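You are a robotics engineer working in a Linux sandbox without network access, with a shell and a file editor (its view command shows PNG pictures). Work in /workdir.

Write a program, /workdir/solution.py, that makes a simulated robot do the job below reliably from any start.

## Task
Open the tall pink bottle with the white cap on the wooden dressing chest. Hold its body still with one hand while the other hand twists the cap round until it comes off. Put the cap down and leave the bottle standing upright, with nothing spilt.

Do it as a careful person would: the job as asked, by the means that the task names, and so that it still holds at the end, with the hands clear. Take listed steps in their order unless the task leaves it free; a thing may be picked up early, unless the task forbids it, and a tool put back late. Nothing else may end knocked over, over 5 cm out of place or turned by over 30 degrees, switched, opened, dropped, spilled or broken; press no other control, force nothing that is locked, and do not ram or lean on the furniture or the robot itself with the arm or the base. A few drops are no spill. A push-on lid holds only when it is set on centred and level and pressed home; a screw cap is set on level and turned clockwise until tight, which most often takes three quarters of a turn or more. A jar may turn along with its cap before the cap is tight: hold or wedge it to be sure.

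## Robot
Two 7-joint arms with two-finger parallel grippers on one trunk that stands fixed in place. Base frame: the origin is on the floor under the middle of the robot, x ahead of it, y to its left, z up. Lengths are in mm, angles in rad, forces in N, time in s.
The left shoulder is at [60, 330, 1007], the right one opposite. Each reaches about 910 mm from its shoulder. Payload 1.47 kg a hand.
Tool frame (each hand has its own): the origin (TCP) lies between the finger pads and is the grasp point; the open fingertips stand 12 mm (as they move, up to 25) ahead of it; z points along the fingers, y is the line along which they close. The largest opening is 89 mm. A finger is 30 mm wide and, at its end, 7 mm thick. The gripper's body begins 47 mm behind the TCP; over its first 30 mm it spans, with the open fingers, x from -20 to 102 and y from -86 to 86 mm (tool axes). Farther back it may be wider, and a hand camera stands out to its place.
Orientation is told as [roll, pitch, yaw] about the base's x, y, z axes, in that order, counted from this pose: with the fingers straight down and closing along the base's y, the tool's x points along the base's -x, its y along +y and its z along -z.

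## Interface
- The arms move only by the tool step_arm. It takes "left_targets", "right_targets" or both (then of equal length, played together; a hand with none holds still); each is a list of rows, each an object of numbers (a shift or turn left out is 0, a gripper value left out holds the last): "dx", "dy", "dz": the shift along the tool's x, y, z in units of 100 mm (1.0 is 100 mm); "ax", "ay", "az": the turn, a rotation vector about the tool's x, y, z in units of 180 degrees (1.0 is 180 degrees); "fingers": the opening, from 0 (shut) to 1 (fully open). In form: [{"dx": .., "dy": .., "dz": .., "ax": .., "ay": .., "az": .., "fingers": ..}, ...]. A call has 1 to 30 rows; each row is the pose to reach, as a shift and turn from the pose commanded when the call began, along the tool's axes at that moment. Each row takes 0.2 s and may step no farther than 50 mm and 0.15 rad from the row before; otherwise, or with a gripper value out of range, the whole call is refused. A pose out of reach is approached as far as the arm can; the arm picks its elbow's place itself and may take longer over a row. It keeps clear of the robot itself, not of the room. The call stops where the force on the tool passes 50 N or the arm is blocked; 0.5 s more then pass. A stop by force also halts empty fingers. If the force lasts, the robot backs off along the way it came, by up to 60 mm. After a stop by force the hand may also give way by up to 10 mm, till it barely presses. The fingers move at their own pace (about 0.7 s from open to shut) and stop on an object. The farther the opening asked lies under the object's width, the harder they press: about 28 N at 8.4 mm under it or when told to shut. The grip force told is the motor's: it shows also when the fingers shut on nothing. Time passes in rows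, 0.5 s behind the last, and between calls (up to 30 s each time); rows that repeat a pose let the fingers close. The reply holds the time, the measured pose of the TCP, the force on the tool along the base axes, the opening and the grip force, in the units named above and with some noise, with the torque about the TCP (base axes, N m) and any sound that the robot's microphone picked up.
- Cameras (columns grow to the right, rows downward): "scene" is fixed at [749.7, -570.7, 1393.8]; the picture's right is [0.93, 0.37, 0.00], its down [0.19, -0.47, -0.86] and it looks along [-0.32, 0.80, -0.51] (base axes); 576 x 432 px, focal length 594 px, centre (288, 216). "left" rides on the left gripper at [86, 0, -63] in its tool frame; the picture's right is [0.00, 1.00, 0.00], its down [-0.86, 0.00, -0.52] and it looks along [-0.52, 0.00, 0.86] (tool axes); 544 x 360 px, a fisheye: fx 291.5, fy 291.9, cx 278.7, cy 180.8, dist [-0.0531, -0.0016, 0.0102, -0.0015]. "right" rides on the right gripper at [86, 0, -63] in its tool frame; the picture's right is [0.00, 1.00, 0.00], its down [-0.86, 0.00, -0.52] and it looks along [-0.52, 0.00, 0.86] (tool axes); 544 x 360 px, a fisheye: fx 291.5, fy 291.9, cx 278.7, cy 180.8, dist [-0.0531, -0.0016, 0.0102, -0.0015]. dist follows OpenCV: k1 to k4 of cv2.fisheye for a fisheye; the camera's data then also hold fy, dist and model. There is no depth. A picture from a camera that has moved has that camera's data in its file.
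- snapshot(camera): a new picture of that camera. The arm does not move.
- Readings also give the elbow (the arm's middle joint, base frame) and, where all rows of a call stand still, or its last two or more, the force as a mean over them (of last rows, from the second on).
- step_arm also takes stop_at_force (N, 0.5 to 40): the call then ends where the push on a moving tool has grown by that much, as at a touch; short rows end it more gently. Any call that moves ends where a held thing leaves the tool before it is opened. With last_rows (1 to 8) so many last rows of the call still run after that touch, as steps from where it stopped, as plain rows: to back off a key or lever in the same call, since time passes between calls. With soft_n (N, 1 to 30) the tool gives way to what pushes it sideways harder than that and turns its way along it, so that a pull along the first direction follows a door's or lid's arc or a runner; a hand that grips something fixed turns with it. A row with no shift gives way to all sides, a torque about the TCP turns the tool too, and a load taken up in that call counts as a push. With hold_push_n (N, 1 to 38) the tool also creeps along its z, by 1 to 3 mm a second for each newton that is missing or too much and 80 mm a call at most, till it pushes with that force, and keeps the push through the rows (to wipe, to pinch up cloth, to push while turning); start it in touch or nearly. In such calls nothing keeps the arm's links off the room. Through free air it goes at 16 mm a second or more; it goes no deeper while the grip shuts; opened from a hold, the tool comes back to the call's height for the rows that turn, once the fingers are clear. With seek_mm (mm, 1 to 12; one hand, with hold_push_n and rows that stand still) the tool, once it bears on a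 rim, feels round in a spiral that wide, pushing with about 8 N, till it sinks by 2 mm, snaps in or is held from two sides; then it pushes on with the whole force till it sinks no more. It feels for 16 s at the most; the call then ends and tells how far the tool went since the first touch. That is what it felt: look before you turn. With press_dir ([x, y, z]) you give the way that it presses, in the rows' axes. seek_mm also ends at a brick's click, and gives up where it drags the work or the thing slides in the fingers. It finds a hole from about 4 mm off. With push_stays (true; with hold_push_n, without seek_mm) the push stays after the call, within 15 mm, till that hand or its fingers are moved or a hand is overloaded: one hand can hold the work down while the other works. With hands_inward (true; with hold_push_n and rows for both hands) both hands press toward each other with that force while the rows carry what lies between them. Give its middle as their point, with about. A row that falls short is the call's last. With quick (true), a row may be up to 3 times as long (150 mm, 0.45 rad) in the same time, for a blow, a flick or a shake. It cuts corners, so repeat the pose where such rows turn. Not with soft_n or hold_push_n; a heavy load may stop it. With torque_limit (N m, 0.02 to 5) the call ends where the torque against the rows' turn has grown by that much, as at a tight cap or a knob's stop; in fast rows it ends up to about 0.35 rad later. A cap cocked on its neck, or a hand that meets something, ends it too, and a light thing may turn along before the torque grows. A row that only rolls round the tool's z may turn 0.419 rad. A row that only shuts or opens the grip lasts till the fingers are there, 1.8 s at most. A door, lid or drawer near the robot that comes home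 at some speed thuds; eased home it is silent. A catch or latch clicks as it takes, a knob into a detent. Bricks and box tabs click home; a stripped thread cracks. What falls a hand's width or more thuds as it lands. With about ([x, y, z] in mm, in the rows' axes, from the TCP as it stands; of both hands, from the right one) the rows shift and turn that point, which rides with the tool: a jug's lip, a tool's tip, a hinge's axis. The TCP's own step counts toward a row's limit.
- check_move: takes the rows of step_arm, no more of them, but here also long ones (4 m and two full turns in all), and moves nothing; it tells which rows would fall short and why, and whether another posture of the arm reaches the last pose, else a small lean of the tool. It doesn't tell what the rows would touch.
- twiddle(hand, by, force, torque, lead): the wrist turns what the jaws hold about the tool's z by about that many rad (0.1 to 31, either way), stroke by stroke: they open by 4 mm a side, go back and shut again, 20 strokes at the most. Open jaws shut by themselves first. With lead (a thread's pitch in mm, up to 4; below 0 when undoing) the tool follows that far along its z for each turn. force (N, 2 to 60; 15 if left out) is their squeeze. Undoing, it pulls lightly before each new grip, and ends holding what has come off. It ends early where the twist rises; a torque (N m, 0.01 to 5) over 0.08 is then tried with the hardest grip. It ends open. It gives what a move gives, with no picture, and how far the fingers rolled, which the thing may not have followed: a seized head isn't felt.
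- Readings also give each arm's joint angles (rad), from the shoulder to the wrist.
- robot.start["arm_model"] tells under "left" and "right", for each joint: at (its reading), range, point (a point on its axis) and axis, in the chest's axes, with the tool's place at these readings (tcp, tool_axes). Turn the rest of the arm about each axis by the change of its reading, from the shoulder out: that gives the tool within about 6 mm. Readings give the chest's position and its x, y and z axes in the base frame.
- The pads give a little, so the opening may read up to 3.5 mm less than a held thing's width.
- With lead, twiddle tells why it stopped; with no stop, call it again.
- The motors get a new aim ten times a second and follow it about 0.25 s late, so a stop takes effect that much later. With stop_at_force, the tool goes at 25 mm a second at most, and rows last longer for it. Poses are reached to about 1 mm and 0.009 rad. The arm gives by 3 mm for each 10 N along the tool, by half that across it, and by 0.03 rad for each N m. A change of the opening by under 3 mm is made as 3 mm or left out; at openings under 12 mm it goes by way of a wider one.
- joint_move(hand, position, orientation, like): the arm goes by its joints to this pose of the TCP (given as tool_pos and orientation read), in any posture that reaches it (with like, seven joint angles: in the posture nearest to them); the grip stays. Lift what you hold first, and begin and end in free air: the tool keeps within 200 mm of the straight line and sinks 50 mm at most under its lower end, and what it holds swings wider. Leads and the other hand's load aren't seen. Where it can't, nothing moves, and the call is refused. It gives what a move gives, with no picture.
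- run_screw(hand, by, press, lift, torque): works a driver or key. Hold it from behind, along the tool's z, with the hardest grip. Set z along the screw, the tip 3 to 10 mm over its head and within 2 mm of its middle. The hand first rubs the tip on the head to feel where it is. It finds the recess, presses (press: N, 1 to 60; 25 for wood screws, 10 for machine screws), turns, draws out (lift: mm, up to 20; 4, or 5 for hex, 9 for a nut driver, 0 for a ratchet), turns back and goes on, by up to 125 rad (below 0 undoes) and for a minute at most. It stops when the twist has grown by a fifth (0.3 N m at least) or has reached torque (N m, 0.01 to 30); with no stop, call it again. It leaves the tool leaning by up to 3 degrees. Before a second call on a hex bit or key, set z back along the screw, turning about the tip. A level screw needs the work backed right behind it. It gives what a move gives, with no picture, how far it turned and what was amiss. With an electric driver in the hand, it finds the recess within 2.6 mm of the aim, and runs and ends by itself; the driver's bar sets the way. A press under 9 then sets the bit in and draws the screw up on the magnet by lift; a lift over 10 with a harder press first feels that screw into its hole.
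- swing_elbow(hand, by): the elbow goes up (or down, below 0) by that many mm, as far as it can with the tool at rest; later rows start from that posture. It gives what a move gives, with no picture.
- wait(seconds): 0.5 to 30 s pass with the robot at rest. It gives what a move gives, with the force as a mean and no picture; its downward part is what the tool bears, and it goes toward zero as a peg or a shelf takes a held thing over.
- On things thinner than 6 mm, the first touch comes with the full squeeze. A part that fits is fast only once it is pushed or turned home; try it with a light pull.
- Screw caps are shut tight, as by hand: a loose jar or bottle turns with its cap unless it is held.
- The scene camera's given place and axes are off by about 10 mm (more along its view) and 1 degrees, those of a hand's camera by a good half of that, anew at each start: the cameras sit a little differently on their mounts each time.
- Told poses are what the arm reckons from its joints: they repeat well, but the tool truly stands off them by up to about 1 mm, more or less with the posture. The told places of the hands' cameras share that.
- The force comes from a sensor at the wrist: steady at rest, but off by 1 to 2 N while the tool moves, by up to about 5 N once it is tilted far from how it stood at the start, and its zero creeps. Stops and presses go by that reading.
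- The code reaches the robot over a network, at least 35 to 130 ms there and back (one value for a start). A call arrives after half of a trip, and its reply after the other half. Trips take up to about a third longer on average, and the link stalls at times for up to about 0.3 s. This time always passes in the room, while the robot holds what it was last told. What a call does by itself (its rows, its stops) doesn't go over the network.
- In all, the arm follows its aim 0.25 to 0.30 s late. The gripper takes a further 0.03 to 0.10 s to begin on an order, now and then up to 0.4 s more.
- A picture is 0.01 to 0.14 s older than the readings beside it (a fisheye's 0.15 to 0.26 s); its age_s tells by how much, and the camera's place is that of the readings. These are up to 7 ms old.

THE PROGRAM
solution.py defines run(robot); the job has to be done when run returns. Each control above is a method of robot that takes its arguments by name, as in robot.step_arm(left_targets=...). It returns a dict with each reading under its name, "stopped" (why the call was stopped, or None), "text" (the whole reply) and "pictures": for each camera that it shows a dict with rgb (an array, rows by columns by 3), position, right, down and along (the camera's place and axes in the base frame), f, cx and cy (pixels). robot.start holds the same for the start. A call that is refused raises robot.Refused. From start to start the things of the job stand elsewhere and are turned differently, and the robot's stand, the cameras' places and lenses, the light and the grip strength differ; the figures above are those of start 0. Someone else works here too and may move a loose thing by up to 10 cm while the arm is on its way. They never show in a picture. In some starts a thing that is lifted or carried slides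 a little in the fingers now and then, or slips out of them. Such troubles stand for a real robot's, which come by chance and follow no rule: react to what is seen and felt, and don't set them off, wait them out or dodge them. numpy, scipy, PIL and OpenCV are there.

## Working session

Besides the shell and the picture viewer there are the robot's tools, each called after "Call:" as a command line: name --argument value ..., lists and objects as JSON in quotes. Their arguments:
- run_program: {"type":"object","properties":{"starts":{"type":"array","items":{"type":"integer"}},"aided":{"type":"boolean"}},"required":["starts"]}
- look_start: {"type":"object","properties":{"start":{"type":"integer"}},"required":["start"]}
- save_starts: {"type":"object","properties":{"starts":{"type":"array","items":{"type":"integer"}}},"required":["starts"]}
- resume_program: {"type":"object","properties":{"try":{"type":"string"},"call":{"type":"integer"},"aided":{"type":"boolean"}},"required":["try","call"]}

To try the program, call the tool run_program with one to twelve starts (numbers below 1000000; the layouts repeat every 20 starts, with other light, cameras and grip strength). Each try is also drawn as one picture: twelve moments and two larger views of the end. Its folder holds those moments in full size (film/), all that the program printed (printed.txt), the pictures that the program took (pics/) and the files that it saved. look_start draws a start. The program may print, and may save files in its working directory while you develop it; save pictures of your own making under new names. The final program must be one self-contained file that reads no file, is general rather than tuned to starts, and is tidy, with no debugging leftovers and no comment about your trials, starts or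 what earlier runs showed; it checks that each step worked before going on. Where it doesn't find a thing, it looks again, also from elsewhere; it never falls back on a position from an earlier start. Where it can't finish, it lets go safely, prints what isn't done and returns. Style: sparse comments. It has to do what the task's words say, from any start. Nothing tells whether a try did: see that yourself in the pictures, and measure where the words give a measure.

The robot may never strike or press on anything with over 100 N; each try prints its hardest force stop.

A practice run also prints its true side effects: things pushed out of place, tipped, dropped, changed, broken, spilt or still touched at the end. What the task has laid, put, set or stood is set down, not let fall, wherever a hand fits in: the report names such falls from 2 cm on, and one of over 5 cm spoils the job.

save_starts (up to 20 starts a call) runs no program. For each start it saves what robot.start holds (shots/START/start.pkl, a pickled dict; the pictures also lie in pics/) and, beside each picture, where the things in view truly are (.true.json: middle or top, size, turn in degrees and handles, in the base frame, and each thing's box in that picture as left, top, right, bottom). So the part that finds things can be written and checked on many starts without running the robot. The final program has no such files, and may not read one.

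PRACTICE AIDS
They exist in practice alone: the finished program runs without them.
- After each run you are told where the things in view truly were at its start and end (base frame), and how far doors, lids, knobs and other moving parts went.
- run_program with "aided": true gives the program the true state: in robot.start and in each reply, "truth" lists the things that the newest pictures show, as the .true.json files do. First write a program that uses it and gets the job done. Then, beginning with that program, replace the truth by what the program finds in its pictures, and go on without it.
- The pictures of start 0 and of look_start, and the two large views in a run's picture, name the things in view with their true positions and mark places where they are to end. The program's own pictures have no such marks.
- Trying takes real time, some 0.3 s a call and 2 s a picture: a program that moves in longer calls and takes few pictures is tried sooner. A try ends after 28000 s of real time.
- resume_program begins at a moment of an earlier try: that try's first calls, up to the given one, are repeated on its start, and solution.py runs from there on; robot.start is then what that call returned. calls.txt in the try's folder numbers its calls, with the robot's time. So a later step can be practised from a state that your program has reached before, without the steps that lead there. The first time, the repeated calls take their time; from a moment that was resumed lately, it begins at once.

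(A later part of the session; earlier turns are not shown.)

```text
truly, at the end (base frame, mm): rose water bottle middle [731.0, 74.0, 864.0], turned -104.0 degrees; rose water bottle cap middle [731.0, 74.0, 923.0], turned -104.0 degrees; lipstick middle [688.0, -8.0, 836.0], turned -90.0 degrees; nail polish bottle middle [628.0, -38.0, 835.0], turned -90.0 degrees; hair dryer middle [740.0, 210.0, 840.0], turned -90.0 degrees; hair dryer switch middle [763.0, 250.0, 845.0], turned to -11.0 degrees (shut -11.0, open 11.0); comb middle [548.0, 225.0, 802.0], turned -95.0 degrees; nail curing lamp middle [788.0, -235.0, 844.0], turned -90.0 degrees; stand of gel nail tips middle [588.0, -235.0, 812.0], turned -90.0 degrees; nail curing lamp start button middle [773.0, -280.0, 890.0], slid to -0.0 (shut 0.0, open 3.0); hair dryer cord middle [922.0, 206.0, 819.0]; dressing chest left top drawer middle [671.0, 217.0, 678.0], slid to 0.0 (shut 0.0, open 351.0); dressing chest right top drawer middle [671.0, -167.0, 678.0], slid to 0.0 (shut 0.0, open 351.0); nail curing lamp plug middle [969.0, -215.0, 980.0], turned -90.0 degrees; hair dryer wall switch middle [967.0, 292.0, 980.0], turned to 11.0 degrees (shut -11.0, open 11.0); nail curing lamp cord middle [935.0, -228.0, 846.0]
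truly, parts that move: laundry door lever turns from 0 (shut) to 40 (open) degrees: -0 at the start, -0 to -0 on the way, -0 at the end; nail curing lamp start button slides from 0 (shut) to 3 (open) mm: -0 at the start, -0 to -0 on the way, -0 at the end; ceiling fan dial turns from 0 (shut) to 180 (open) degrees: 0 at the start, 0 to 0 on the way, 0 at the end; hair dryer switch turns from -11 (shut) to 11 (open) degrees: -11 at the start, -11 to -11 on the way, -11 at the end; air conditioner wall switch turns from -11 (shut) to 11 (open) degrees: -11 at the start, -11 to -11 on the way, -11 at the end; dressing chest left top drawer slides from 0 (shut) to 351 (open) mm: 0 at the start, 0 to 0 on the way, 0 at the end; dressing chest right top drawer slides from 0 (shut) to 351 (open) mm: 0 at the start, 0 to 0 on the way, 0 at the end; hair dryer wall switch turns from -11 (shut) to 11 (open) degrees: 11 at the start, 11 to 11 on the way, 11 at the end
002, 0.546, -3.142] | right_contact_force: [0.5, 0.0, 0.3] | right_torque: [0.01, 0.08, 0.0] | right_width: 88.8 | right_grasp_force: 0.1 | right_joint angles: [0.304, -0.215, 0.031, 1.78, -0.19, 1.065, 0.386] | right_elbow: [48.9, -332.0, 1304.0]
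== wait {'seconds': 0.5} real 2.8 [] stopped None
   t: 8.9 | left_tool_pos: [559.8, 149.4, 1209.7] | left_orientation: [-0.002, 0.548, -3.141] | left_contact_force: [-1.0, 0.8, -1.4] | left_mean force: [-0.98, 0.83, -1.3] | left_torque: [-0.09, -0.23, -0.07] | left_width: 88.8 | left_grasp_force: 0.1 | left_joint angles: [0.365, -0.164, 0.059, 1.724, -0.237, 1.086, 0.485] | left_elbow: [62.2, 326.0, 1305.0] | right_tool_pos: [560.0, -190.6, 1209.6] | right_orientation: [0.002, 0.546, -3.142] | right_contact_force: [0.6, 0.0, 0.2] | right_mean force: [0.46, 0.0, 0.25] | right_torque: [0.01, 0.08, 0.0] | right_width: 88.8 | right_grasp_force: 0.0 | right_joint angles: [0.304, -0.215, 0.031, 1.78, -0.19, 1.065, 0.386] | right_elbow: [48.9, -332.0, 1304.0]
snap right ['stopped', 'text', 'taken', 'truth', 'pictures'] [('rose water bottle', [731.0, 74.0, 864.0], -104.0, 0), ('rose water bottle cap', [731.0, 74.0, 923.0], -104.0, 0)]
snap left ['stopped', 'text', 'taken', 'truth', 'pictures'] [('rose water bottle', [731.0, 74.0, 864.0], -104.0, 0), ('rose water bottle cap', [731.0, 74.0, 923.0], -104.0, 0)]
[731.  74. 864.]
== step_arm {'right_targets': 10} real 5.4 [] stopped None
   t: 11.6 | left_tool_pos: [559.8, 149.6, 1209.7] | left_orientation: [-0.002, 0.548, -3.141] | left_contact_force: [-1.1, 0.9, -1.1] | left_torque: [-0.09, -0.23, -0.07] | left_width: 88.8 | left_grasp_force: 0.0 | left_joint angles: [0.365, -0.164, 0.059, 1.726, -0.237, 1.086, 0.485] | left_elbow: [62.2, 326.0, 1305.0] | right_tool_pos: [664.0, 35.3, 1006.2] | right_orientation: [0.0, 0.784, -2.599] | right_contact_force: [0.6, 0.2, 0.5] | right_torque: [-0.03, 0.11, 0.03] | right_width: 88.8 | right_grasp_force: 0.1 | right_joint angles: [0.396, 0.368, 0.15, 1.819, -0.192, 0.176, 0.147] | right_elbow: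 [199.2, -263.0, 1262.1] | right joints allow a turn about the tool's z of: [3.84, -3.84]
snap right ['stopped', 'text', 'taken', 'truth', 'pictures'] [('rose water bottle', [731.0, 74.0, 864.0], -104.0, 0), ('rose water bottle cap', [731.0, 74.0, 923.0], -104.0, 0)]
snap left ['stopped', 'text', 'taken', 'truth', 'pictures'] [('rose water bottle', [731.0, 74.0, 864.0], -104.0, 0), ('rose water bottle cap', [731.0, 74.0, 923.0], -104.0, 0)]

start 28: the program ran to its end; ended at 11 s after 8 calls; force stops 0; side effects: none; picture: runs/003_start28/film.png
truly, at the start (base frame, mm): rose water bottle middle [742.0, -63.0, 864.0], turned 124.0 degrees; comb middle [548.0, 225.0, 802.0], turned -95.0 degrees; stand of gel nail tips middle [588.0, -235.0, 812.0], turned -90.0 degrees; nail polish bottle middle [628.0, -37.0, 835.0], turned -90.0 degrees; lipstick middle [688.0, -7.0, 836.0], turned -90.0 degrees; hair dryer middle [741.0, 210.0, 840.0], turned -90.0 degrees; rose water bottle cap middle [742.0, -63.0, 923.0], turned 124.0 degrees
truly, at the end (base frame, mm): rose water bottle middle [742.0, -63.0, 864.0], turned 124.0 degrees; rose water bottle cap middle [742.0, -63.0, 923.0], turned 124.0 degrees; lipstick middle [688.0, -7.0, 836.0], turned -90.0 degrees; nail polish bottle middle [628.0, -37.0, 835.0], turned -90.0 degrees; nail curing lamp start button middle [773.0, -280.0, 890.0], slid to -0.0 (shut 0.0, open 3.0); nail curing lamp middle [788.0, -235.0, 844.0], turned -90.0 degrees; stand of gel nail tips middle [588.0, -235.0, 812.0], turned -90.0 degrees; nail curing lamp plug middle [969.0, -215.0, 980.0], turned -90.0 degrees; dressing chest right top drawer middle [671.0, -167.0, 678.0], slid to 0.0 (shut 0.0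, open 351.0); nail curing lamp cord middle [935.0, -228.0, 846.0]; nail curing lamp wall switch middle [968.0, -278.0, 980.0], turned to 11.0 degrees (shut -11.0, open 11.0); hair dryer middle [741.0, 210.0, 840.0], turned -90.0 degrees; hair dryer switch middle [763.0, 250.0, 845.0], turned to -11.0 degrees (shut -11.0, open 11.0); comb middle [548.0, 225.0, 802.0], turned -95.0 degrees; hair dryer cord middle [922.0, 206.0, 819.0]; air conditioner wall switch middle [986.0, 40.0, 1300.0], turned to -11.0 degrees (shut -11.0, open 11.0)
truly, parts that move: nail curing lamp start button slides from 0 (shut) to 3 (open) mm: -0 at the start, -0 to -0 on the way, -0 at the end; hair dryer switch turns from -11 (shut) to 11 (open) degrees: -11 at the start, -11 to -11 on the way, -11 at the end; air conditioner wall switch turns from -11 (shut) to 11 (open) degrees: -11 at the start, -11 to -11 on the way, -11 at the end; dressing chest right top drawer slides from 0 (shut) to 351 (open) mm: 0 at the start, 0 to 0 on the way, 0 at the end; nail curing lamp wall switch turns from -11 (shut) to 11 (open) degrees: 11 at the start, 11 to 11 on the way, 11 at the end
0.546, 3.14] | right_contact_force: [-0.4, -0.1, -0.2] | right_torque: [-0.01, -0.07, 0.0] | right_width: 88.7 | right_grasp_force: 0.1 | right_joint angles: [0.298, -0.216, 0.035, 1.78, -0.183, 1.063, 0.382] | right_elbow: [48.0, -332.0, 1304.0]
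== wait {'seconds': 0.5} real 2.7 [] stopped None
   t: 9.1 | left_tool_pos: [560.4, 150.4, 1210.3] | left_orientation: [-0.003, 0.541, 3.136] | left_contact_force: [0.0, -0.4, 0.0] | left_mean force: [0.07, -0.22, -0.19] | left_torque: [0.05, 0.03, 0.03] | left_width: 88.7 | left_grasp_force: 0.0 | left_joint angles: [0.248, -0.161, 0.161, 1.716, -0.206, 1.093, 0.457] | left_elbow: [61.9, 321.0, 1304.9] | right_tool_pos: [560.0, -190.1, 1209.9] | right_orientation: [-0.003, 0.546, 3.14] | right_contact_force: [-0.5, -0.1, -0.2] | right_mean force: [-0.52, -0.08, -0.21] | right_torque: [-0.01, -0.08, 0.0] | right_width: 88.7 | right_grasp_force: 0.1 | right_joint angles: [0.298, -0.216, 0.035, 1.78, -0.183, 1.063, 0.382] | right_elbow: [48.0, -332.0, 1304.0]
snap right ['stopped', 'text', 'taken', 'truth', 'pictures'] [('rose water bottle', [742.0, -63.0, 864.0], 124.0, 0), ('rose water bottle cap', [742.0, -63.0, 923.0], 124.0, 0)]
snap left ['stopped', 'text', 'taken', 'truth', 'pictures'] [('rose water bottle', [742.0, -63.0, 864.0], 124.0, 0), ('rose water bottle cap', [742.0, -63.0, 923.0], 124.0, 0)]
[742. -63. 864.]
== step_arm {'right_targets': 8} real 4.5 [] stopped None
   t: 11.3 | left_tool_pos: [560.4, 150.4, 1210.3] | left_orientation: [-0.003, 0.541, 3.136] | left_contact_force: [0.2, 0.0, 0.2] | left_torque: [0.0, 0.06, 0.0] | left_width: 88.7 | left_grasp_force: 0.1 | left_joint angles: [0.248, -0.161, 0.161, 1.716, -0.206, 1.093, 0.457] | left_elbow: [61.9, 321.0, 1304.9] | right_tool_pos: [669.4, -92.3, 1005.7] | right_orientation: [0.003, 0.785, -2.77] | right_contact_force: [-0.7, -0.3, -0.2] | right_torque: [0.01, -0.09, 0.0] | right_width: 88.7 | right_grasp_force: 0.1 | right_joint angles: [0.302, 0.208, 0.065, 2.047, -0.087, 0.101, 0.072] | right_elbow: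 [165.9, -294.1, 1283.1] | right joints allow a turn about the tool's z of: [3.84, -3.84]
snap right ['stopped', 'text', 'taken', 'truth', 'pictures'] [('rose water bottle', [742.0, -63.0, 864.0], 124.0, 0), ('rose water bottle cap', [742.0, -63.0, 923.0], 124.0, 0)]
snap left ['stopped', 'text', 'taken', 'truth', 'pictures'] [('rose water bottle', [742.0, -63.0, 864.0], 124.0, 0), ('rose water bottle cap', [742.0, -63.0, 923.0], 124.0, 0)]

start 29: the program ran to its end; ended at 12 s after 8 calls; force stops 0; side effects: none; picture: runs/003_start29/film.png
truly, at the start (base frame, mm): rose water bottle middle [809.0, -66.0, 864.0], turned 56.0 degrees; comb middle [648.0, 225.0, 802.0], turned -95.0 degrees; nail polish bottle middle [643.0, -105.0, 835.0], turned -90.0 degrees
truly, at the end (base frame, mm): rose water bottle middle [809.0, -66.0, 864.0], turned 56.0 degrees; rose water bottle cap middle [809.0, -66.0, 923.0], turned 56.0 degrees; lipstick middle [703.0, -75.0, 836.0], turned -90.0 degrees; nail polish bottle middle [643.0, -105.0, 835.0], turned -90.0 degrees; stand of gel nail tips middle [688.0, -235.0, 812.0], turned -90.0 degrees; nail curing lamp start button middle [873.0, -280.0, 890.0], slid to -0.0 (shut 0.0, open 3.0); nail curing lamp middle [888.0, -235.0, 844.0], turned -90.0 degrees; dressing chest right top drawer middle [771.0, -167.0, 678.0], slid to 0.0 (shut 0.0, open 351.0); nail curing lamp plug middle [1069.0, -215.0, 980.0], turned -90.0 degrees; nail curing lamp cord middle [1035.0, -228.0, 846.0]; hair dryer middle [841.0, 210.0, 840.0], turned -90.0 degrees; nail curing lamp wall switch middle [1068.0, -278.0, 980.0], turned to 11.0 degrees (shut -11.0, open 11.0); comb middle [648.0, 225.0, 802.0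], turned -95.0 degrees; hair dryer switch middle [863.0, 250.0, 845.0], turned to -11.0 degrees (shut -11.0, open 11.0)
truly, parts that move: nail curing lamp start button slides from 0 (shut) to 3 (open) mm: -0 at the start, -0 to -0 on the way, -0 at the end; dressing chest right top drawer slides from 0 (shut) to 351 (open) mm: 0 at the start, 0 to 0 on the way, 0 at the end; nail curing lamp wall switch turns from -11 (shut) to 11 (open) degrees: 11 at the start, 11 to 11 on the way, 11 at the end; hair dryer switch turns from -11 (shut) to 11 (open) degrees: -11 at the start, -11 to -11 on the way, -11 at the end
: [-0.002, 0.543, 3.141] | right_contact_force: [-0.1, 0.0, -0.6] | right_torque: [0.01, -0.06, 0.0] | right_width: 88.8 | right_grasp_force: 0.1 | right_joint angles: [0.291, -0.211, 0.042, 1.773, -0.183, 1.07, 0.382] | right_elbow: [50.0, -330.9, 1304.1]
== wait {'seconds': 0.5} real 3.0 [] stopped None
   t: 9.1 | left_tool_pos: [560.2, 150.1, 1210.0] | left_orientation: [0.0, 0.541, 3.142] | left_contact_force: [0.0, 0.0, -0.2] | left_mean force: [-0.08, 0.05, -0.05] | left_torque: [0.05, -0.08, -0.04] | left_width: 88.8 | left_grasp_force: 0.0 | left_joint angles: [0.239, -0.161, 0.168, 1.716, -0.204, 1.091, 0.461] | left_elbow: [61.9, 320.9, 1305.0] | right_tool_pos: [560.4, -189.8, 1209.8] | right_orientation: [-0.002, 0.543, 3.14] | right_contact_force: [-0.1, -0.2, -0.7] | right_mean force: [-0.07, -0.12, -0.62] | right_torque: [0.03, -0.05, 0.01] | right_width: 88.8 | right_grasp_force: 0.0 | right_joint angles: [0.291, -0.211, 0.042, 1.773, -0.183, 1.07, 0.382] | right_elbow: [50.0, -330.9, 1304.1]
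snap right ['stopped', 'text', 'taken', 'truth', 'pictures'] [('rose water bottle', [809.0, -66.0, 864.0], 56.0, 0), ('rose water bottle cap', [809.0, -66.0, 923.0], 56.0, 0)]
snap left ['stopped', 'text', 'taken', 'truth', 'pictures'] [('rose water bottle', [809.0, -66.0, 864.0], 56.0, 0), ('rose water bottle cap', [809.0, -66.0, 923.0], 56.0, 0)]
[809. -66. 864.]
== step_arm {'right_targets': 9} real 6.0 [] stopped None
   t: 11.7 | left_tool_pos: [560.3, 150.3, 1209.9] | left_orientation: [0.0, 0.541, 3.142] | left_contact_force: [0.1, 0.1, 0.0] | left_torque: [0.03, -0.06, -0.04] | left_width: 88.8 | left_grasp_force: 0.1 | left_joint angles: [0.239, -0.161, 0.168, 1.716, -0.204, 1.091, 0.461] | left_elbow: [61.9, 320.9, 1305.0] | right_tool_pos: [735.4, -92.3, 1005.8] | right_orientation: [-0.003, 0.784, -2.803] | right_contact_force: [0.0, 0.0, -0.5] | right_torque: [0.03, -0.05, 0.0] | right_width: 88.8 | right_grasp_force: 0.0 | right_joint angles: [0.248, 0.4, 0.093, 1.773, -0.103, 0.188, 0.073] | right_elbow: [216.0, -285.1, 1256.9] | right joints allow a turn about the tool's z of: [3.84, -3.84]
snap right ['stopped', 'text', 'taken', 'truth', 'pictures'] [('rose water bottle', [809.0, -66.0, 864.0], 56.0, 0), ('rose water bottle cap', [809.0, -66.0, 923.0], 56.0, 0)]
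snap left ['stopped', 'text', 'taken', 'truth', 'pictures'] [('rose water bottle', [809.0, -66.0, 864.0], 56.0, 0), ('rose water bottle cap', [809.0, -66.0, 923.0], 56.0, 0)]

start 31: the program ran to its end; ended at 11 s after 8 calls; force stops 0; side effects: none; picture: runs/003_start31/film.png
truly, at the start (base frame, mm): rose water bottle middle [685.0, -76.0, 864.0], turned 8.0 degrees; comb middle [598.0, 175.0, 802.0], turned -95.0 degrees; nail polish bottle middle [618.0, -155.0, 835.0], turned -90.0 degrees; rose water bottle cap middle [685.0, -76.0, 923.0], turned 8.0 degrees; laundry door lever middle [381.0, 508.0, 1021.0], turned to -0.0 degrees (shut 0.0, open 40.0); lipstick middle [678.0, -125.0, 836.0], turned -90.0 degrees; stand of gel nail tips middle [638.0, -285.0, 812.0], turned -90.0 degrees
truly, at the end (base frame, mm): rose water bottle middle [685.0, -76.0, 864.0], turned 8.0 degrees; rose water bottle cap middle [685.0, -76.0, 923.0], turned 8.0 degrees; lipstick middle [678.0, -125.0, 836.0], turned -90.0 degrees; nail polish bottle middle [618.0, -155.0, 835.0], turned -90.0 degrees; stand of gel nail tips middle [638.0, -285.0, 812.0], turned -90.0 degrees; nail curing lamp start button middle [823.0, -330.0, 890.0], slid to -0.0 (shut 0.0, open 3.0); nail curing lamp middle [838.0, -285.0, 844.0], turned -90.0 degrees; comb middle [598.0, 175.0, 802.0], turned -95.0 degrees; hair dryer middle [791.0, 160.0, 840.0], turned -90.0 degrees; dressing chest right top drawer middle [721.0, -217.0, 678.0], slid to 0.0 (shut 0.0, open 351.0); hair dryer switch middle [813.0, 200.0, 845.0], turned to -11.0 degrees (shut -11.0, open 11.0); nail curing lamp plug middle [1019.0, -265.0, 980.0], turned -90.0 degrees; laundry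 door middle [669.0, 518.0, 999.0], turned to 92.0 degrees (shut 0.0, open 100.0); dressing chest left top drawer middle [721.0, 167.0, 678.0], slid to 0.0 (shut 0.0, open 351.0); nail curing lamp cord middle [985.0, -278.0, 846.0]; laundry door lever middle [381.0, 508.0, 1021.0], turned to -0.0 degrees (shut 0.0, open 40.0)
truly, parts that move: laundry door lever turns from 0 (shut) to 40 (open) degrees: -0 at the start, -0 to -0 on the way, -0 at the end; nail curing lamp start button slides from 0 (shut) to 3 (open) mm: -0 at the start, -0 to -0 on the way, -0 at the end; laundry door turns from 0 (shut) to 100 (open) degrees: 92 at the start, 92 to 92 on the way, 92 at the end; hair dryer switch turns from -11 (shut) to 11 (open) degrees: -11 at the start, -11 to -11 on the way, -11 at the end; dressing chest right top drawer slides from 0 (shut) to 351 (open) mm: 0 at the start, 0 to 0 on the way, 0 at the end; dressing chest left top drawer slides from 0 (shut) to 351 (open) mm: 0 at the start, 0 to 0 on the way, 0 at the end
tion: [0.0, 0.545, 3.142] | right_contact_force: [0.7, -0.2, -0.2] | right_torque: [0.02, 0.06, 0.01] | right_width: 88.7 | right_grasp_force: 0.0 | right_joint angles: [0.297, -0.213, 0.038, 1.777, -0.187, 1.066, 0.384] | right_elbow: [49.1, -331.1, 1303.9]
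== wait {'seconds': 0.5} real 2.2 [] stopped None
   t: 9.1 | left_tool_pos: [559.7, 150.0, 1210.2] | left_orientation: [0.004, 0.546, -3.138] | left_contact_force: [-0.3, 0.1, -0.2] | left_mean force: [-0.35, 0.0, -0.11] | left_torque: [-0.02, -0.06, -0.01] | left_width: 88.7 | left_grasp_force: 0.1 | left_joint angles: [0.244, -0.168, 0.162, 1.724, -0.206, 1.082, 0.464] | left_elbow: [59.9, 321.1, 1305.0] | right_tool_pos: [560.1, -190.0, 1209.6] | right_orientation: [0.0, 0.545, 3.142] | right_contact_force: [0.7, -0.2, 0.0] | right_mean force: [0.63, -0.11, -0.09] | right_torque: [0.01, 0.08, 0.01] | right_width: 88.7 | right_grasp_force: 0.1 | right_joint angles: [0.297, -0.213, 0.038, 1.777, -0.187, 1.066, 0.384] | right_elbow: [49.1, -331.1, 1303.9]
snap right ['stopped', 'text', 'taken', 'truth', 'pictures'] [('rose water bottle', [685.0, -76.0, 864.0], 8.0, 0), ('rose water bottle cap', [685.0, -76.0, 923.0], 8.0, 0)]
snap left ['stopped', 'text', 'taken', 'truth', 'pictures'] [('rose water bottle', [685.0, -76.0, 864.0], 8.0, 0), ('rose water bottle cap', [685.0, -76.0, 923.0], 8.0, 0)]
[685. -76. 864.]
== step_arm {'right_targets': 7} real 4.2 [] stopped None
   t: 11.2 | left_tool_pos: [560.0, 150.1, 1210.0] | left_orientation: [0.004, 0.546, -3.138] | left_contact_force: [-0.2, 0.0, -0.2] | left_torque: [0.0, -0.04, 0.0] | left_width: 88.7 | left_grasp_force: 0.2 | left_joint angles: [0.244, -0.166, 0.162, 1.724, -0.206, 1.082, 0.464] | left_elbow: [61.0, 321.1, 1305.1] | right_tool_pos: [613.3, -105.5, 1005.7] | right_orientation: [-0.002, 0.787, -2.756] | right_contact_force: [0.4, 0.1, 0.1] | right_torque: [-0.02, 0.06, 0.02] | right_width: 88.7 | right_grasp_force: 0.0 | right_joint angles: [0.368, 0.033, 0.017, 2.271, 0.005, 0.049, -0.005] | right_elbow: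 [118.1, -307.2, 1297.9] | right joints allow a turn about the tool's z of: [3.142, -3.142]
snap right ['stopped', 'text', 'taken', 'truth', 'pictures'] [('rose water bottle', [685.0, -76.0, 864.0], 8.0, 0), ('rose water bottle cap', [685.0, -76.0, 923.0], 8.0, 0)]
snap left ['stopped', 'text', 'taken', 'truth', 'pictures'] [('rose water bottle', [685.0, -76.0, 864.0], 8.0, 0), ('rose water bottle cap', [685.0, -76.0, 923.0], 8.0, 0)]

start 32: the program ran to its end; ended at 12 s after 8 calls; force stops 0; side effects: none; picture: runs/003_start32/film.png
truly, at the start (base frame, mm): rose water bottle middle [790.0, -21.0, 864.0], turned -107.0 degrees; laundry door lever middle [381.0, 458.0, 1021.0], turned to -0.0 degrees (shut 0.0, open 40.0); comb middle [598.0, 125.0, 802.0], turned -95.0 degrees; nail polish bottle middle [678.0, -243.0, 835.0], turned -90.0 degrees; stand of gel nail tips middle [638.0, -335.0, 812.0], turned -90.0 degrees; laundry door middle [669.0, 469.0, 999.0], turned to 92.0 degrees (shut 0.0, open 100.0); lipstick middle [738.0, -213.0, 836.0], turned -90.0 degrees; hair dryer middle [790.0, 110.0, 840.0], turned -90.0 degrees; rose water bottle cap middle [790.0, -21.0, 923.0], turned -107.0 degrees; hair dryer switch middle [813.0, 150.0, 845.0], turned to -11.0 degrees (shut -11.0, open 11.0)
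truly, at the end (base frame, mm): rose water bottle middle [790.0, -21.0, 864.0], turned -107.0 degrees; rose water bottle cap middle [790.0, -21.0, 923.0], turned -107.0 degrees; lipstick middle [738.0, -213.0, 836.0], turned -90.0 degrees; hair dryer middle [790.0, 110.0, 840.0], turned -90.0 degrees; hair dryer switch middle [813.0, 150.0, 845.0], turned to -11.0 degrees (shut -11.0, open 11.0); comb middle [598.0, 125.0, 802.0], turned -95.0 degrees; nail curing lamp middle [838.0, -335.0, 844.0], turned -90.0 degrees; hair dryer cord middle [972.0, 106.0, 819.0]; nail curing lamp start button middle [823.0, -380.0, 890.0], slid to -0.0 (shut 0.0, open 3.0); dressing chest left top drawer middle [721.0, 117.0, 678.0], slid to 0.0 (shut 0.0, open 351.0); hair dryer wall switch middle [1017.0, 192.0, 980.0], turned to 11.0 degrees (shut -11.0, open 11.0); dressing chest right top drawer middle [721.0, -267.0, 678.0], slid to 0.0 (shut 0.0, open 351.0); nail curing lamp plug middle [1019.0, -315.0, 980.0], turned -90.0 degrees; laundry door middle [669.0, 469.0, 999.0], turned to 92.0 degrees (shut 0.0, open 100.0); laundry door lever middle [381.0, 458.0, 1021.0], turned to -0.0 degrees (shut 0.0, open 40.0); nail curing lamp cord middle [985.0, -328.0, 846.0]
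truly, parts that move: laundry door lever turns from 0 (shut) to 40 (open) degrees: -0 at the start, -0 to -0 on the way, -0 at the end; laundry door turns from 0 (shut) to 100 (open) degrees: 92 at the start, 92 to 92 on the way, 92 at the end; hair dryer switch turns from -11 (shut) to 11 (open) degrees: -11 at the start, -11 to -11 on the way, -11 at the end; nail curing lamp start button slides from 0 (shut) to 3 (open) mm: -0 at the start, -0 to -0 on the way, -0 at the end; dressing chest left top drawer slides from 0 (shut) to 351 (open) mm: 0 at the start, 0 to 0 on the way, 0 at the end; hair dryer wall switch turns from -11 (shut) to 11 (open) degrees: 11 at the start, 11 to 11 on the way, 11 at the end; dressing chest right top drawer slides from 0 (shut) to 351 (open) mm: 0 at the start, 0 to 0 on the way, 0 at the end
 [0.002, 0.543, -3.136] | right_contact_force: [0.3, 0.1, 0.0] | right_torque: [-0.02, 0.03, 0.0] | right_width: 88.9 | right_grasp_force: 0.1 | right_joint angles: [0.297, -0.213, 0.038, 1.773, -0.185, 1.07, 0.379] | right_elbow: [49.1, -331.0, 1303.9]
== wait {'seconds': 0.5} real 2.6 [] stopped None
   t: 9.3 | left_tool_pos: [560.0, 150.2, 1210.0] | left_orientation: [0.003, 0.545, -3.138] | left_contact_force: [0.2, -0.2, 0.4] | left_mean force: [0.16, -0.09, 0.4] | left_torque: [0.02, 0.06, 0.02] | left_width: 88.9 | left_grasp_force: 0.1 | left_joint angles: [0.293, -0.164, 0.12, 1.723, -0.215, 1.086, 0.471] | left_elbow: [62.1, 323.1, 1305.0] | right_tool_pos: [560.0, -189.9, 1210.1] | right_orientation: [0.002, 0.543, -3.136] | right_contact_force: [0.2, 0.0, 0.0] | right_mean force: [0.13, 0.03, 0.0] | right_torque: [-0.02, 0.02, 0.0] | right_width: 88.9 | right_grasp_force: 0.0 | right_joint angles: [0.297, -0.213, 0.038, 1.773, -0.185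, 1.07, 0.379] | right_elbow: [49.1, -331.0, 1303.9]
snap right ['stopped', 'text', 'taken', 'truth', 'pictures'] [('rose water bottle', [790.0, -21.0, 864.0], -107.0, 0), ('rose water bottle cap', [790.0, -21.0, 923.0], -107.0, 0)]
snap left ['stopped', 'text', 'taken', 'truth', 'pictures'] [('rose water bottle', [790.0, -21.0, 864.0], -107.0, 0), ('rose water bottle cap', [790.0, -21.0, 923.0], -107.0, 0)]
[790. -21. 864.]
== step_arm {'right_targets': 9} real 5.2 [] stopped None
   t: 11.8 | left_tool_pos: [560.0, 150.2, 1210.0] | left_orientation: [0.003, 0.545, -3.138] | left_contact_force: [0.1, -0.5, 0.7] | left_torque: [0.06, 0.05, 0.04] | left_width: 88.9 | left_grasp_force: 0.0 | left_joint angles: [0.291, -0.164, 0.12, 1.723, -0.215, 1.086, 0.471] | left_elbow: [62.1, 323.1, 1305.0] | right_tool_pos: [719.6, -52.0, 1005.9] | right_orientation: [-0.005, 0.789, -2.75] | right_contact_force: [0.1, -0.2, 0.1] | right_torque: [0.0, 0.0, 0.01] | right_width: 88.9 | right_grasp_force: 0.0 | right_joint angles: [0.29, 0.4, 0.112, 1.777, -0.147, 0.18, 0.115] | right_elbow: [214.0, -278.0, 1256.9] | right joints allow a turn about the tool's z of: [3.84, -3.84]
snap right ['stopped', 'text', 'taken', 'truth', 'pictures'] [('rose water bottle', [790.0, -21.0, 864.0], -107.0, 0), ('rose water bottle cap', [790.0, -21.0, 923.0], -107.0, 0)]
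snap left ['stopped', 'text', 'taken', 'truth', 'pictures'] [('rose water bottle', [790.0, -21.0, 864.0], -107.0, 0), ('rose water bottle cap', [790.0, -21.0, 923.0], -107.0, 0)]

start 34: the program ran to its end; ended at 12 s after 8 calls; force stops 0; side effects: none; picture: runs/003_start34/film.png
truly, at the start (base frame, mm): rose water bottle middle [669.0, -13.0, 864.0], turned 133.0 degrees; rose water bottle cap middle [669.0, -13.0, 923.0], turned 133.0 degrees; comb middle [598.0, 225.0, 802.0], turned -95.0 degrees; hair dryer middle [790.0, 210.0, 840.0], turned -90.0 degrees; nail polish bottle middle [648.0, -105.0, 835.0], turned -90.0 degrees; laundry door lever middle [381.0, 558.0, 1021.0], turned to -0.0 degrees (shut 0.0, open 40.0); lipstick middle [708.0, -75.0, 836.0], turned -90.0 degrees; stand of gel nail tips middle [638.0, -235.0, 812.0], turned -90.0 degrees; hair dryer switch middle [813.0, 250.0, 845.0], turned to -11.0 degrees (shut -11.0, open 11.0)
truly, at the end (base frame, mm): rose water bottle middle [669.0, -13.0, 864.0], turned 133.0 degrees; rose water bottle cap middle [669.0, -13.0, 923.0], turned 133.0 degrees; nail polish bottle middle [648.0, -105.0, 835.0], turned -90.0 degrees; lipstick middle [708.0, -75.0, 836.0], turned -90.0 degrees; stand of gel nail tips middle [638.0, -235.0, 812.0], turned -90.0 degrees; comb middle [598.0, 225.0, 802.0], turned -95.0 degrees; nail curing lamp start button middle [823.0, -280.0, 890.0], slid to -0.0 (shut 0.0, open 3.0); nail curing lamp middle [838.0, -235.0, 844.0], turned -90.0 degrees; hair dryer middle [790.0, 210.0, 840.0], turned -90.0 degrees; dressing chest right top drawer middle [721.0, -167.0, 678.0], slid to 0.0 (shut 0.0, open 351.0); hair dryer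 switch middle [813.0, 250.0, 845.0], turned to -11.0 degrees (shut -11.0, open 11.0); dressing chest left top drawer middle [721.0, 217.0, 678.0], slid to 0.0 (shut 0.0, open 351.0); nail curing lamp plug middle [1019.0, -215.0, 980.0], turned -90.0 degrees
truly, parts that move: laundry door lever turns from 0 (shut) to 40 (open) degrees: -0 at the start, -0 to -0 on the way, -0 at the end; hair dryer switch turns from -11 (shut) to 11 (open) degrees: -11 at the start, -11 to -11 on the way, -11 at the end; nail curing lamp start button slides from 0 (shut) to 3 (open) mm: -0 at the start, -0 to -0 on the way, -0 at the end; dressing chest right top drawer slides from 0 (shut) to 351 (open) mm: 0 at the start, 0 to 0 on the way, 0 at the end; dressing chest left top drawer slides from 0 (shut) to 351 (open) mm: 0 at the start, 0 to 0 on the way, 0 at the end
4] | right_contact_force: [-0.8, 0.2, -0.2] | right_torque: [-0.02, -0.09, 0.02] | right_width: 88.8 | right_grasp_force: 0.1 | right_joint angles: [0.305, -0.215, 0.031, 1.78, -0.195, 1.063, 0.389] | right_elbow: [49.2, -332.1, 1304.0]
== wait {'seconds': 0.5} real 2.8 [] stopped None
   t: 9.4 | left_tool_pos: [560.0, 150.3, 1210.0] | left_orientation: [0.002, 0.544, 3.138] | left_contact_force: [-0.2, 0.1, -0.4] | left_mean force: [-0.22, 0.16, -0.42] | left_torque: [-0.01, -0.04, 0.01] | left_width: 88.8 | left_grasp_force: 0.1 | left_joint angles: [0.305, -0.164, 0.108, 1.723, -0.215, 1.086, 0.464] | left_elbow: [62.1, 324.1, 1305.0] | right_tool_pos: [560.1, -190.0, 1210.2] | right_orientation: [0.004, 0.55, -3.14] | right_contact_force: [-0.9, 0.2, -0.1] | right_mean force: [-0.87, 0.15, -0.04] | right_torque: [-0.03, -0.1, 0.02] | right_width: 88.8 | right_grasp_force: 0.0 | right_joint angles: [0.305, -0.215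, 0.031, 1.78, -0.195, 1.063, 0.389] | right_elbow: [49.2, -332.1, 1304.0]
snap right ['stopped', 'text', 'taken', 'truth', 'pictures'] [('rose water bottle', [669.0, -13.0, 864.0], 133.0, 0), ('rose water bottle cap', [669.0, -13.0, 923.0], 133.0, 0)]
snap left ['stopped', 'text', 'taken', 'truth', 'pictures'] [('rose water bottle', [669.0, -13.0, 864.0], 133.0, 0), ('rose water bottle cap', [669.0, -13.0, 923.0], 133.0, 0)]
[669. -13. 864.]
== step_arm {'right_targets': 8} real 5.0 [] stopped None
   t: 11.8 | left_tool_pos: [560.0, 150.2, 1210.0] | left_orientation: [0.002, 0.544, 3.138] | left_contact_force: [-0.1, -0.1, -0.3] | left_torque: [0.02, -0.03, 0.03] | left_width: 88.8 | left_grasp_force: 0.0 | left_joint angles: [0.305, -0.164, 0.108, 1.723, -0.215, 1.086, 0.464] | left_elbow: [62.1, 324.1, 1305.0] | right_tool_pos: [598.5, -48.8, 1005.4] | right_orientation: [-0.007, 0.782, -2.667] | right_contact_force: [-1.1, 0.1, -0.2] | right_torque: [-0.01, -0.12, -0.02] | right_width: 88.8 | right_grasp_force: 0.1 | right_joint angles: [0.414, 0.066, 0.066, 2.229, -0.005, 0.065, 0.005] | right_elbow: [124.1, -298.0, 1295.9] | right joints allow a turn about the tool's z of: [3.142, -4.014]
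snap right ['stopped', 'text', 'taken', 'truth', 'pictures'] [('rose water bottle', [669.0, -13.0, 864.0], 133.0, 0), ('rose water bottle cap', [669.0, -13.0, 923.0], 133.0, 0)]
snap left ['stopped', 'text', 'taken', 'truth', 'pictures'] [('rose water bottle', [669.0, -13.0, 864.0], 133.0, 0), ('rose water bottle cap', [669.0, -13.0, 923.0], 133.0, 0)]

start 35: the program ran to its end; ended at 13 s after 8 calls; force stops 0; side effects: none; picture: runs/003_start35/film.png
truly, at the start (base frame, mm): rose water bottle middle [701.0, 147.0, 864.0], turned -3.0 degrees; laundry door lever middle [431.0, 558.0, 1021.0], turned to -0.0 degrees (shut 0.0, open 40.0); rose water bottle cap middle [701.0, 147.0, 923.0], turned -3.0 degrees
truly, at the end (base frame, mm): rose water bottle middle [701.0, 147.0, 864.0], turned -3.0 degrees; rose water bottle cap middle [701.0, 147.0, 923.0], turned -3.0 degrees; comb middle [648.0, 225.0, 802.0], turned -95.0 degrees; hair dryer middle [841.0, 210.0, 840.0], turned -90.0 degrees; nail polish bottle middle [767.0, -105.0, 835.0], turned -90.0 degrees; lipstick middle [827.0, -75.0, 836.0], turned -90.0 degrees; hair dryer switch middle [863.0, 250.0, 845.0], turned to -11.0 degrees (shut -11.0, open 11.0); dressing chest left top drawer middle [771.0, 217.0, 678.0], slid to 0.0 (shut 0.0, open 351.0); stand of gel nail tips middle [688.0, -235.0, 812.0], turned -90.0 degrees; hair dryer cord middle [1022.0, 206.0, 819.0]; dressing chest right top drawer middle [771.0, -167.0, 678.0], slid to 0.0 (shut 0.0, open 351.0)
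truly, parts that move: laundry door lever turns from 0 (shut) to 40 (open) degrees: -0 at the start, -0 to -0 on the way, -0 at the end; hair dryer switch turns from -11 (shut) to 11 (open) degrees: -11 at the start, -11 to -11 on the way, -11 at the end; dressing chest left top drawer slides from 0 (shut) to 351 (open) mm: 0 at the start, 0 to 0 on the way, 0 at the end; dressing chest right top drawer slides from 0 (shut) to 351 (open) mm: 0 at the start, 0 to 0 on the way, 0 at the end
on: [0.003, 0.545, -3.14] | right_contact_force: [1.0, -0.5, 1.9] | right_torque: [0.05, 0.28, 0.03] | right_width: 88.8 | right_grasp_force: 0.1 | right_joint angles: [0.293, -0.215, 0.042, 1.777, -0.188, 1.068, 0.384] | right_elbow: [49.1, -331.1, 1303.9]
== wait {'seconds': 0.5} real 2.5 [] stopped None
   t: 9.3 | left_tool_pos: [559.9, 150.1, 1210.3] | left_orientation: [0.002, 0.544, 3.14] | left_contact_force: [0.7, 0.3, 0.0] | left_mean force: [0.81, 0.23, -0.06] | left_torque: [-0.04, 0.08, -0.02] | left_width: 88.8 | left_grasp_force: 0.1 | left_joint angles: [0.291, -0.164, 0.122, 1.723, -0.213, 1.087, 0.466] | left_elbow: [62.1, 323.0, 1305.0] | right_tool_pos: [559.7, -190.0, 1210.1] | right_orientation: [0.003, 0.545, -3.14] | right_contact_force: [1.0, -0.6, 1.8] | right_mean force: [0.96, -0.52, 1.82] | right_torque: [0.06, 0.27, 0.04] | right_width: 88.8 | right_grasp_force: 0.0 | right_joint angles: [0.293, -0.215, 0.042, 1.777, -0.188, 1.068, 0.384] | right_elbow: [49.1, -331.1, 1303.9]
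snap right ['stopped', 'text', 'taken', 'truth', 'pictures'] [('rose water bottle', [701.0, 147.0, 864.0], -3.0, 0), ('rose water bottle cap', [701.0, 147.0, 923.0], -3.0, 0)]
snap left ['stopped', 'text', 'taken', 'truth', 'pictures'] [('rose water bottle', [701.0, 147.0, 864.0], -3.0, 0), ('rose water bottle cap', [701.0, 147.0, 923.0], -3.0, 0)]
[701. 147. 864.]
== step_arm {'right_targets': 11} real 6.4 [] stopped None
   t: 12.6 | left_tool_pos: [559.9, 150.1, 1210.3] | left_orientation: [0.002, 0.544, 3.14] | left_contact_force: [0.8, 0.1, -0.1] | left_torque: [-0.01, 0.09, -0.01] | left_width: 88.8 | left_grasp_force: 0.1 | left_joint angles: [0.291, -0.164, 0.122, 1.723, -0.213, 1.087, 0.466] | left_elbow: [62.1, 323.0, 1305.0] | right_tool_pos: [638.4, 100.8, 1005.9] | right_orientation: [-0.003, 0.789, -2.507] | right_contact_force: [1.0, -1.0, 1.6] | right_torque: [0.0, 0.25, 0.14] | right_width: 88.8 | right_grasp_force: 0.1 | right_joint angles: [0.445, 0.422, 0.202, 1.747, -0.264, 0.195, 0.195] | right_elbow: [206.0, -249.0, 1253.1] | right joints allow a turn about the tool's z of: [3.84, -3.84]
snap right ['stopped', 'text', 'taken', 'truth', 'pictures'] [('rose water bottle', [701.0, 147.0, 864.0], -3.0, 0), ('rose water bottle cap', [701.0, 147.0, 923.0], -3.0, 0)]
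snap left ['stopped', 'text', 'taken', 'truth', 'pictures'] [('rose water bottle', [701.0, 147.0, 864.0], -3.0, 0), ('rose water bottle cap', [701.0, 147.0, 923.0], -3.0, 0)]

start 38: the program ran to its end; ended at 10 s after 8 calls; force stops 0; side effects: none; picture: runs/003_start38/film.png
truly, at the start (base frame, mm): rose water bottle middle [698.0, -289.0, 864.0], turned 178.0 degrees; comb middle [598.0, 125.0, 802.0], turned -95.0 degrees; rose water bottle cap middle [698.0, -289.0, 923.0], turned 178.0 degrees; stand of gel nail tips middle [638.0, -335.0, 812.0], turned -90.0 degrees; laundry door lever middle [381.0, 458.0, 1021.0], turned to -0.0 degrees (shut 0.0, open 40.0)
truly, at the end (base frame, mm): rose water bottle middle [698.0, -289.0, 864.0], turned 178.0 degrees; rose water bottle cap middle [698.0, -289.0, 923.0], turned 178.0 degrees; stand of gel nail tips middle [638.0, -335.0, 812.0], turned -90.0 degrees; nail polish bottle middle [714.0, -205.0, 835.0], turned -90.0 degrees; nail curing lamp start button middle [823.0, -380.0, 890.0], slid to -0.0 (shut 0.0, open 3.0); lipstick middle [774.0, -175.0, 836.0], turned -90.0 degrees; nail curing lamp middle [838.0, -335.0, 844.0], turned -90.0 degrees; dressing chest right top drawer middle [721.0, -267.0, 678.0], slid to 0.0 (shut 0.0, open 351.0); nail curing lamp plug middle [1019.0, -315.0, 980.0], turned -90.0 degrees; laundry door middle [669.0, 468.0, 999.0], turned to 92.0 degrees (shut 0.0, open 100.0); nail curing lamp cord middle [985.0, -328.0, 846.0]; laundry door lever middle [381.0, 458.0, 1021.0], turned to -0.0 degrees (shut 0.0, open 40.0); nail curing lamp wall switch middle [1018.0, -378.0, 980.0], turned to 11.0 degrees (shut -11.0, open 11.0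); comb middle [598.0, 125.0, 802.0], turned -95.0 degrees; hair dryer middle [791.0, 110.0, 840.0], turned -90.0 degrees; hair dryer switch middle [813.0, 150.0, 845.0], turned to -11.0 degrees (shut -11.0, open 11.0)
truly, parts that move: laundry door lever turns from 0 (shut) to 40 (open) degrees: -0 at the start, -0 to -0 on the way, -0 at the end; laundry door turns from 0 (shut) to 100 (open) degrees: 92 at the start, 92 to 92 on the way, 92 at the end; hair dryer switch turns from -11 (shut) to 11 (open) degrees: -11 at the start, -11 to -11 on the way, -11 at the end; nail curing lamp start button slides from 0 (shut) to 3 (open) mm: -0 at the start, -0 to -0 on the way, -0 at the end; dressing chest right top drawer slides from 0 (shut) to 351 (open) mm: 0 at the start, 0 to 0 on the way, 0 at the end; nail curing lamp wall switch turns from -11 (shut) to 11 (open) degrees: 11 at the start, 11 to 11 on the way, 11 at the end
 | right_contact_force: [0.1, 0.1, 0.2] | right_torque: [-0.02, 0.03, -0.01] | right_width: 88.8 | right_grasp_force: 0.0 | right_joint angles: [0.232, -0.218, 0.094, 1.782, -0.171, 1.059, 0.372] | right_elbow: [47.0, -328.0, 1304.1]
== wait {'seconds': 0.5} real 2.8 [] stopped None
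   t: 8.2 | left_tool_pos: [559.8, 149.6, 1209.9] | left_orientation: [0.002, 0.546, 3.142] | left_contact_force: [0.0, 0.2, 0.2] | left_mean force: [0.06, 0.2, 0.08] | left_torque: [-0.03, 0.01, -0.02] | left_width: 88.8 | left_grasp_force: 0.1 | left_joint angles: [0.298, -0.164, 0.117, 1.723, -0.218, 1.086, 0.471] | left_elbow: [62.1, 322.9, 1305.1] | right_tool_pos: [560.0, -190.1, 1210.1] | right_orientation: [0.0, 0.548, -3.141] | right_contact_force: [0.2, 0.2, 0.0] | right_mean force: [0.12, 0.12, -0.12] | right_torque: [-0.03, 0.02, -0.02] | right_width: 88.8 | right_grasp_force: 0.0 | right_joint angles: [0.232, -0.218, 0.093, 1.782, -0.171, 1.059, 0.372] | right_elbow: [47.0, -328.0, 1304.1]
snap right ['stopped', 'text', 'taken', 'truth', 'pictures'] [('rose water bottle', [698.0, -289.0, 864.0], 178.0, 0), ('rose water bottle cap', [698.0, -289.0, 923.0], 178.0, 0)]
snap left ['stopped', 'text', 'taken', 'truth', 'pictures'] [('rose water bottle', [698.0, -289.0, 864.0], 178.0, 0), ('rose water bottle cap', [698.0, -289.0, 923.0], 178.0, 0)]
[ 698. -289.  864.]
== step_arm {'right_targets': 7} real 4.2 [] stopped None
   t: 10.3 | left_tool_pos: [559.7, 149.5, 1209.9] | left_orientation: [0.002, 0.546, 3.142] | left_contact_force: [-0.2, 0.2, 0.3] | left_torque: [-0.02, 0.0, -0.02] | left_width: 88.8 | left_grasp_force: 0.1 | left_joint angles: [0.298, -0.164, 0.117, 1.723, -0.218, 1.086, 0.471] | left_elbow: [62.1, 322.9, 1305.1] | right_tool_pos: [620.2, -294.2, 1005.7] | right_orientation: [-0.002, 0.778, -3.079] | right_contact_force: [0.1, 0.1, -0.2] | right_torque: [-0.03, -0.02, -0.02] | right_width: 88.8 | right_grasp_force: 0.0 | right_joint angles: [0.202, -0.079, -0.145, 2.393, -0.052, 0.049, 0.04] | right_elbow: [90.0, -331.9, 1303.0] | right joints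 allow a turn about the tool's z of: [4.014, -4.014]
snap right ['stopped', 'text', 'taken', 'truth', 'pictures'] [('rose water bottle', [698.0, -289.0, 864.0], 178.0, 0), ('rose water bottle cap', [698.0, -289.0, 923.0], 178.0, 0)]
snap left ['stopped', 'text', 'taken', 'truth', 'pictures'] [('rose water bottle', [698.0, -289.0, 864.0], 178.0, 0), ('rose water bottle cap', [698.0, -289.0, 923.0], 178.0, 0)]

start 39: the program ran to its end; ended at 12 s after 8 calls; force stops 0; side effects: none; picture: runs/003_start39/film.png
truly, at the start (base frame, mm): rose water bottle middle [760.0, -117.0, 864.0], turned -152.0 degrees; laundry door lever middle [381.0, 458.0, 1021.0], turned to -0.0 degrees (shut 0.0, open 40.0); comb middle [598.0, 125.0, 802.0], turned -95.0 degrees
truly, at the end (base frame, mm): rose water bottle middle [760.0, -117.0, 864.0], turned -152.0 degrees; rose water bottle cap middle [760.0, -117.0, 923.0], turned -152.0 degrees; nail polish bottle middle [761.0, -205.0, 835.0], turned -90.0 degrees; lipstick middle [821.0, -175.0, 836.0], turned -90.0 degrees; stand of gel nail tips middle [638.0, -335.0, 812.0], turned -90.0 degrees; nail curing lamp start button middle [823.0, -380.0, 890.0], slid to -0.0 (shut 0.0, open 3.0); nail curing lamp middle [838.0, -335.0, 844.0], turned -90.0 degrees; hair dryer middle [790.0, 110.0, 840.0], turned -90.0 degrees; comb middle [598.0, 125.0, 802.0], turned -95.0 degrees; dressing chest right top drawer middle [721.0, -267.0, 678.0], slid to 0.0 (shut 0.0, open 351.0); hair dryer switch middle [813.0, 150.0, 845.0], turned to -11.0 degrees (shut -11.0, open 11.0); nail curing lamp plug middle [1019.0, -315.0, 980.0], turned -90.0 degrees; nail curing lamp cord middle [985.0,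 -328.0, 846.0]; laundry door middle [669.0, 469.0, 999.0], turned to 92.0 degrees (shut 0.0, open 100.0); laundry door lever middle [381.0, 458.0, 1021.0], turned to -0.0 degrees (shut 0.0, open 40.0); nail curing lamp wall switch middle [1018.0, -378.0, 980.0], turned to 11.0 degrees (shut -11.0, open 11.0)
truly, parts that move: laundry door lever turns from 0 (shut) to 40 (open) degrees: -0 at the start, -0 to -0 on the way, -0 at the end; laundry door turns from 0 (shut) to 100 (open) degrees: 92 at the start, 92 to 92 on the way, 92 at the end; hair dryer switch turns from -11 (shut) to 11 (open) degrees: -11 at the start, -11 to -11 on the way, -11 at the end; nail curing lamp start button slides from 0 (shut) to 3 (open) mm: -0 at the start, -0 to -0 on the way, -0 at the end; dressing chest right top drawer slides from 0 (shut) to 351 (open) mm: 0 at the start, 0 to 0 on the way, 0 at the end; nail curing lamp wall switch turns from -11 (shut) to 11 (open) degrees: 11 at the start, 11 to 11 on the way, 11 at the end
ght_contact_force: [0.2, 0.5, 0.3] | right_torque: [-0.07, 0.05, -0.04] | right_width: 88.8 | right_grasp_force: 0.1 | right_joint angles: [0.291, -0.215, 0.042, 1.778, -0.182, 1.065, 0.377] | right_elbow: [49.1, -331.0, 1304.0]
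== wait {'seconds': 0.5} real 2.7 [] stopped None
   t: 9.2 | left_tool_pos: [560.0, 150.0, 1209.7] | left_orientation: [0.0, 0.547, 3.138] | left_contact_force: [0.6, -0.3, -0.4] | left_mean force: [0.64, -0.22, -0.47] | left_torque: [0.05, 0.05, 0.02] | left_width: 88.8 | left_grasp_force: 0.1 | left_joint angles: [0.375, -0.164, 0.047, 1.724, -0.234, 1.086, 0.478] | left_elbow: [63.2, 326.0, 1305.1] | right_tool_pos: [560.0, -190.2, 1210.1] | right_orientation: [-0.002, 0.544, -3.138] | right_contact_force: [0.3, 0.3, 0.4] | right_mean force: [0.23, 0.34, 0.26] | right_torque: [-0.05, 0.07, -0.02] | right_width: 88.8 | right_grasp_force: 0.0 | right_joint angles: [0.291, -0.215, 0.042, 1.778, -0.182, 1.065, 0.377] | right_elbow: [49.1, -331.0, 1304.0]
snap right ['stopped', 'text', 'taken', 'truth', 'pictures'] [('rose water bottle', [760.0, -117.0, 864.0], -152.0, 0), ('rose water bottle cap', [760.0, -117.0, 923.0], -152.0, 0)]
snap left ['stopped', 'text', 'taken', 'truth', 'pictures'] [('rose water bottle', [760.0, -117.0, 864.0], -152.0, 0), ('rose water bottle cap', [760.0, -117.0, 923.0], -152.0, 0)]
[ 760. -117.  864.]
== step_arm {'right_targets': 8} real 4.5 [] stopped None
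   t: 11.7 | left_tool_pos: [560.2, 150.1, 1209.8] | left_orientation: [0.0, 0.547, 3.138] | left_contact_force: [0.3, -0.5, -0.2] | left_torque: [0.07, 0.01, 0.04] | left_width: 88.8 | left_grasp_force: 0.0 | left_joint angles: [0.375, -0.164, 0.047, 1.724, -0.234, 1.086, 0.476] | left_elbow: [63.2, 326.0, 1305.1] | right_tool_pos: [686.0, -140.8, 1005.4] | right_orientation: [-0.002, 0.784, -2.852] | right_contact_force: [0.3, 0.4, 0.2] | right_torque: [-0.05, 0.07, -0.03] | right_width: 88.8 | right_grasp_force: 0.1 | right_joint angles: [0.243, 0.206, 0.049, 2.047, -0.045, 0.105, 0.038] | right_elbow: [167.9, -300.9, 1283.0] | right joints allow a turn about the tool's z of: [3.84, -3.84]
snap right ['stopped', 'text', 'taken', 'truth', 'pictures'] [('rose water bottle', [760.0, -117.0, 864.0], -152.0, 0), ('rose water bottle cap', [760.0, -117.0, 923.0], -152.0, 0)]
snap left ['stopped', 'text', 'taken', 'truth', 'pictures'] [('rose water bottle', [760.0, -117.0, 864.0], -152.0, 0), ('rose water bottle cap', [760.0, -117.0, 923.0], -152.0, 0)]

start 27: the program ran to its end; ended at 11 s after 8 calls; force stops 0; side effects: none; picture: runs/003_start27/film.png
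truly, at the start (base frame, mm): rose water bottle middle [548.0, -125.0, 864.0], turned 12.0 degrees; rose water bottle cap middle [548.0, -125.0, 923.0], turned 12.0 degrees; stand of gel nail tips middle [588.0, -235.0, 812.0], turned -90.0 degrees
truly, at the end (base frame, mm): rose water bottle middle [548.0, -125.0, 864.0], turned 12.0 degrees; rose water bottle cap middle [548.0, -125.0, 923.0], turned 12.0 degrees; stand of gel nail tips middle [588.0, -235.0, 812.0], turned -90.0 degrees; nail polish bottle middle [729.0, -105.0, 835.0], turned -90.0 degrees; nail curing lamp start button middle [773.0, -280.0, 890.0], slid to -0.0 (shut 0.0, open 3.0); lipstick middle [789.0, -75.0, 836.0], turned -90.0 degrees; nail curing lamp middle [788.0, -235.0, 844.0], turned -90.0 degrees; dressing chest right top drawer middle [671.0, -167.0, 678.0], slid to 0.0 (shut 0.0, open 351.0); hair dryer middle [740.0, 210.0, 840.0], turned -90.0 degrees; ceiling fan dial middle [961.0, 180.0, 1300.0], turned to 0.0 degrees (shut 0.0, open 180.0); comb middle [548.0, 225.0, 802.0], turned -95.0 degrees; hair dryer switch middle [763.0, 250.0, 845.0], turned to -11.0 degrees (shut -11.0, open 11.0); air conditioner wall switch middle [986.0, 40.0, 1300.0], turned to -11.0 degrees (shut -11.0, open 11.0)
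truly, parts that move: nail curing lamp start button slides from 0 (shut) to 3 (open) mm: -0 at the start, -0 to -0 on the way, -0 at the end; ceiling fan dial turns from 0 (shut) to 180 (open) degrees: 0 at the start, 0 to 0 on the way, 0 at the end; hair dryer switch turns from -11 (shut) to 11 (open) degrees: -11 at the start, -11 to -11 on the way, -11 at the end; air conditioner wall switch turns from -11 (shut) to 11 (open) degrees: -11 at the start, -11 to -11 on the way, -11 at the end; dressing chest right top drawer slides from 0 (shut) to 351 (open) mm: 0 at the start, 0 to 0 on the way, 0 at the end
3.141] | right_contact_force: [0.0, 0.0, 0.1] | right_torque: [0.02, 0.02, -0.05] | right_width: 88.9 | right_grasp_force: 0.2 | right_joint angles: [0.312, -0.215, 0.026, 1.778, -0.194, 1.065, 0.389] | right_elbow: [48.9, -332.1, 1303.7]
== wait {'seconds': 0.5} real 2.7 [] stopped None
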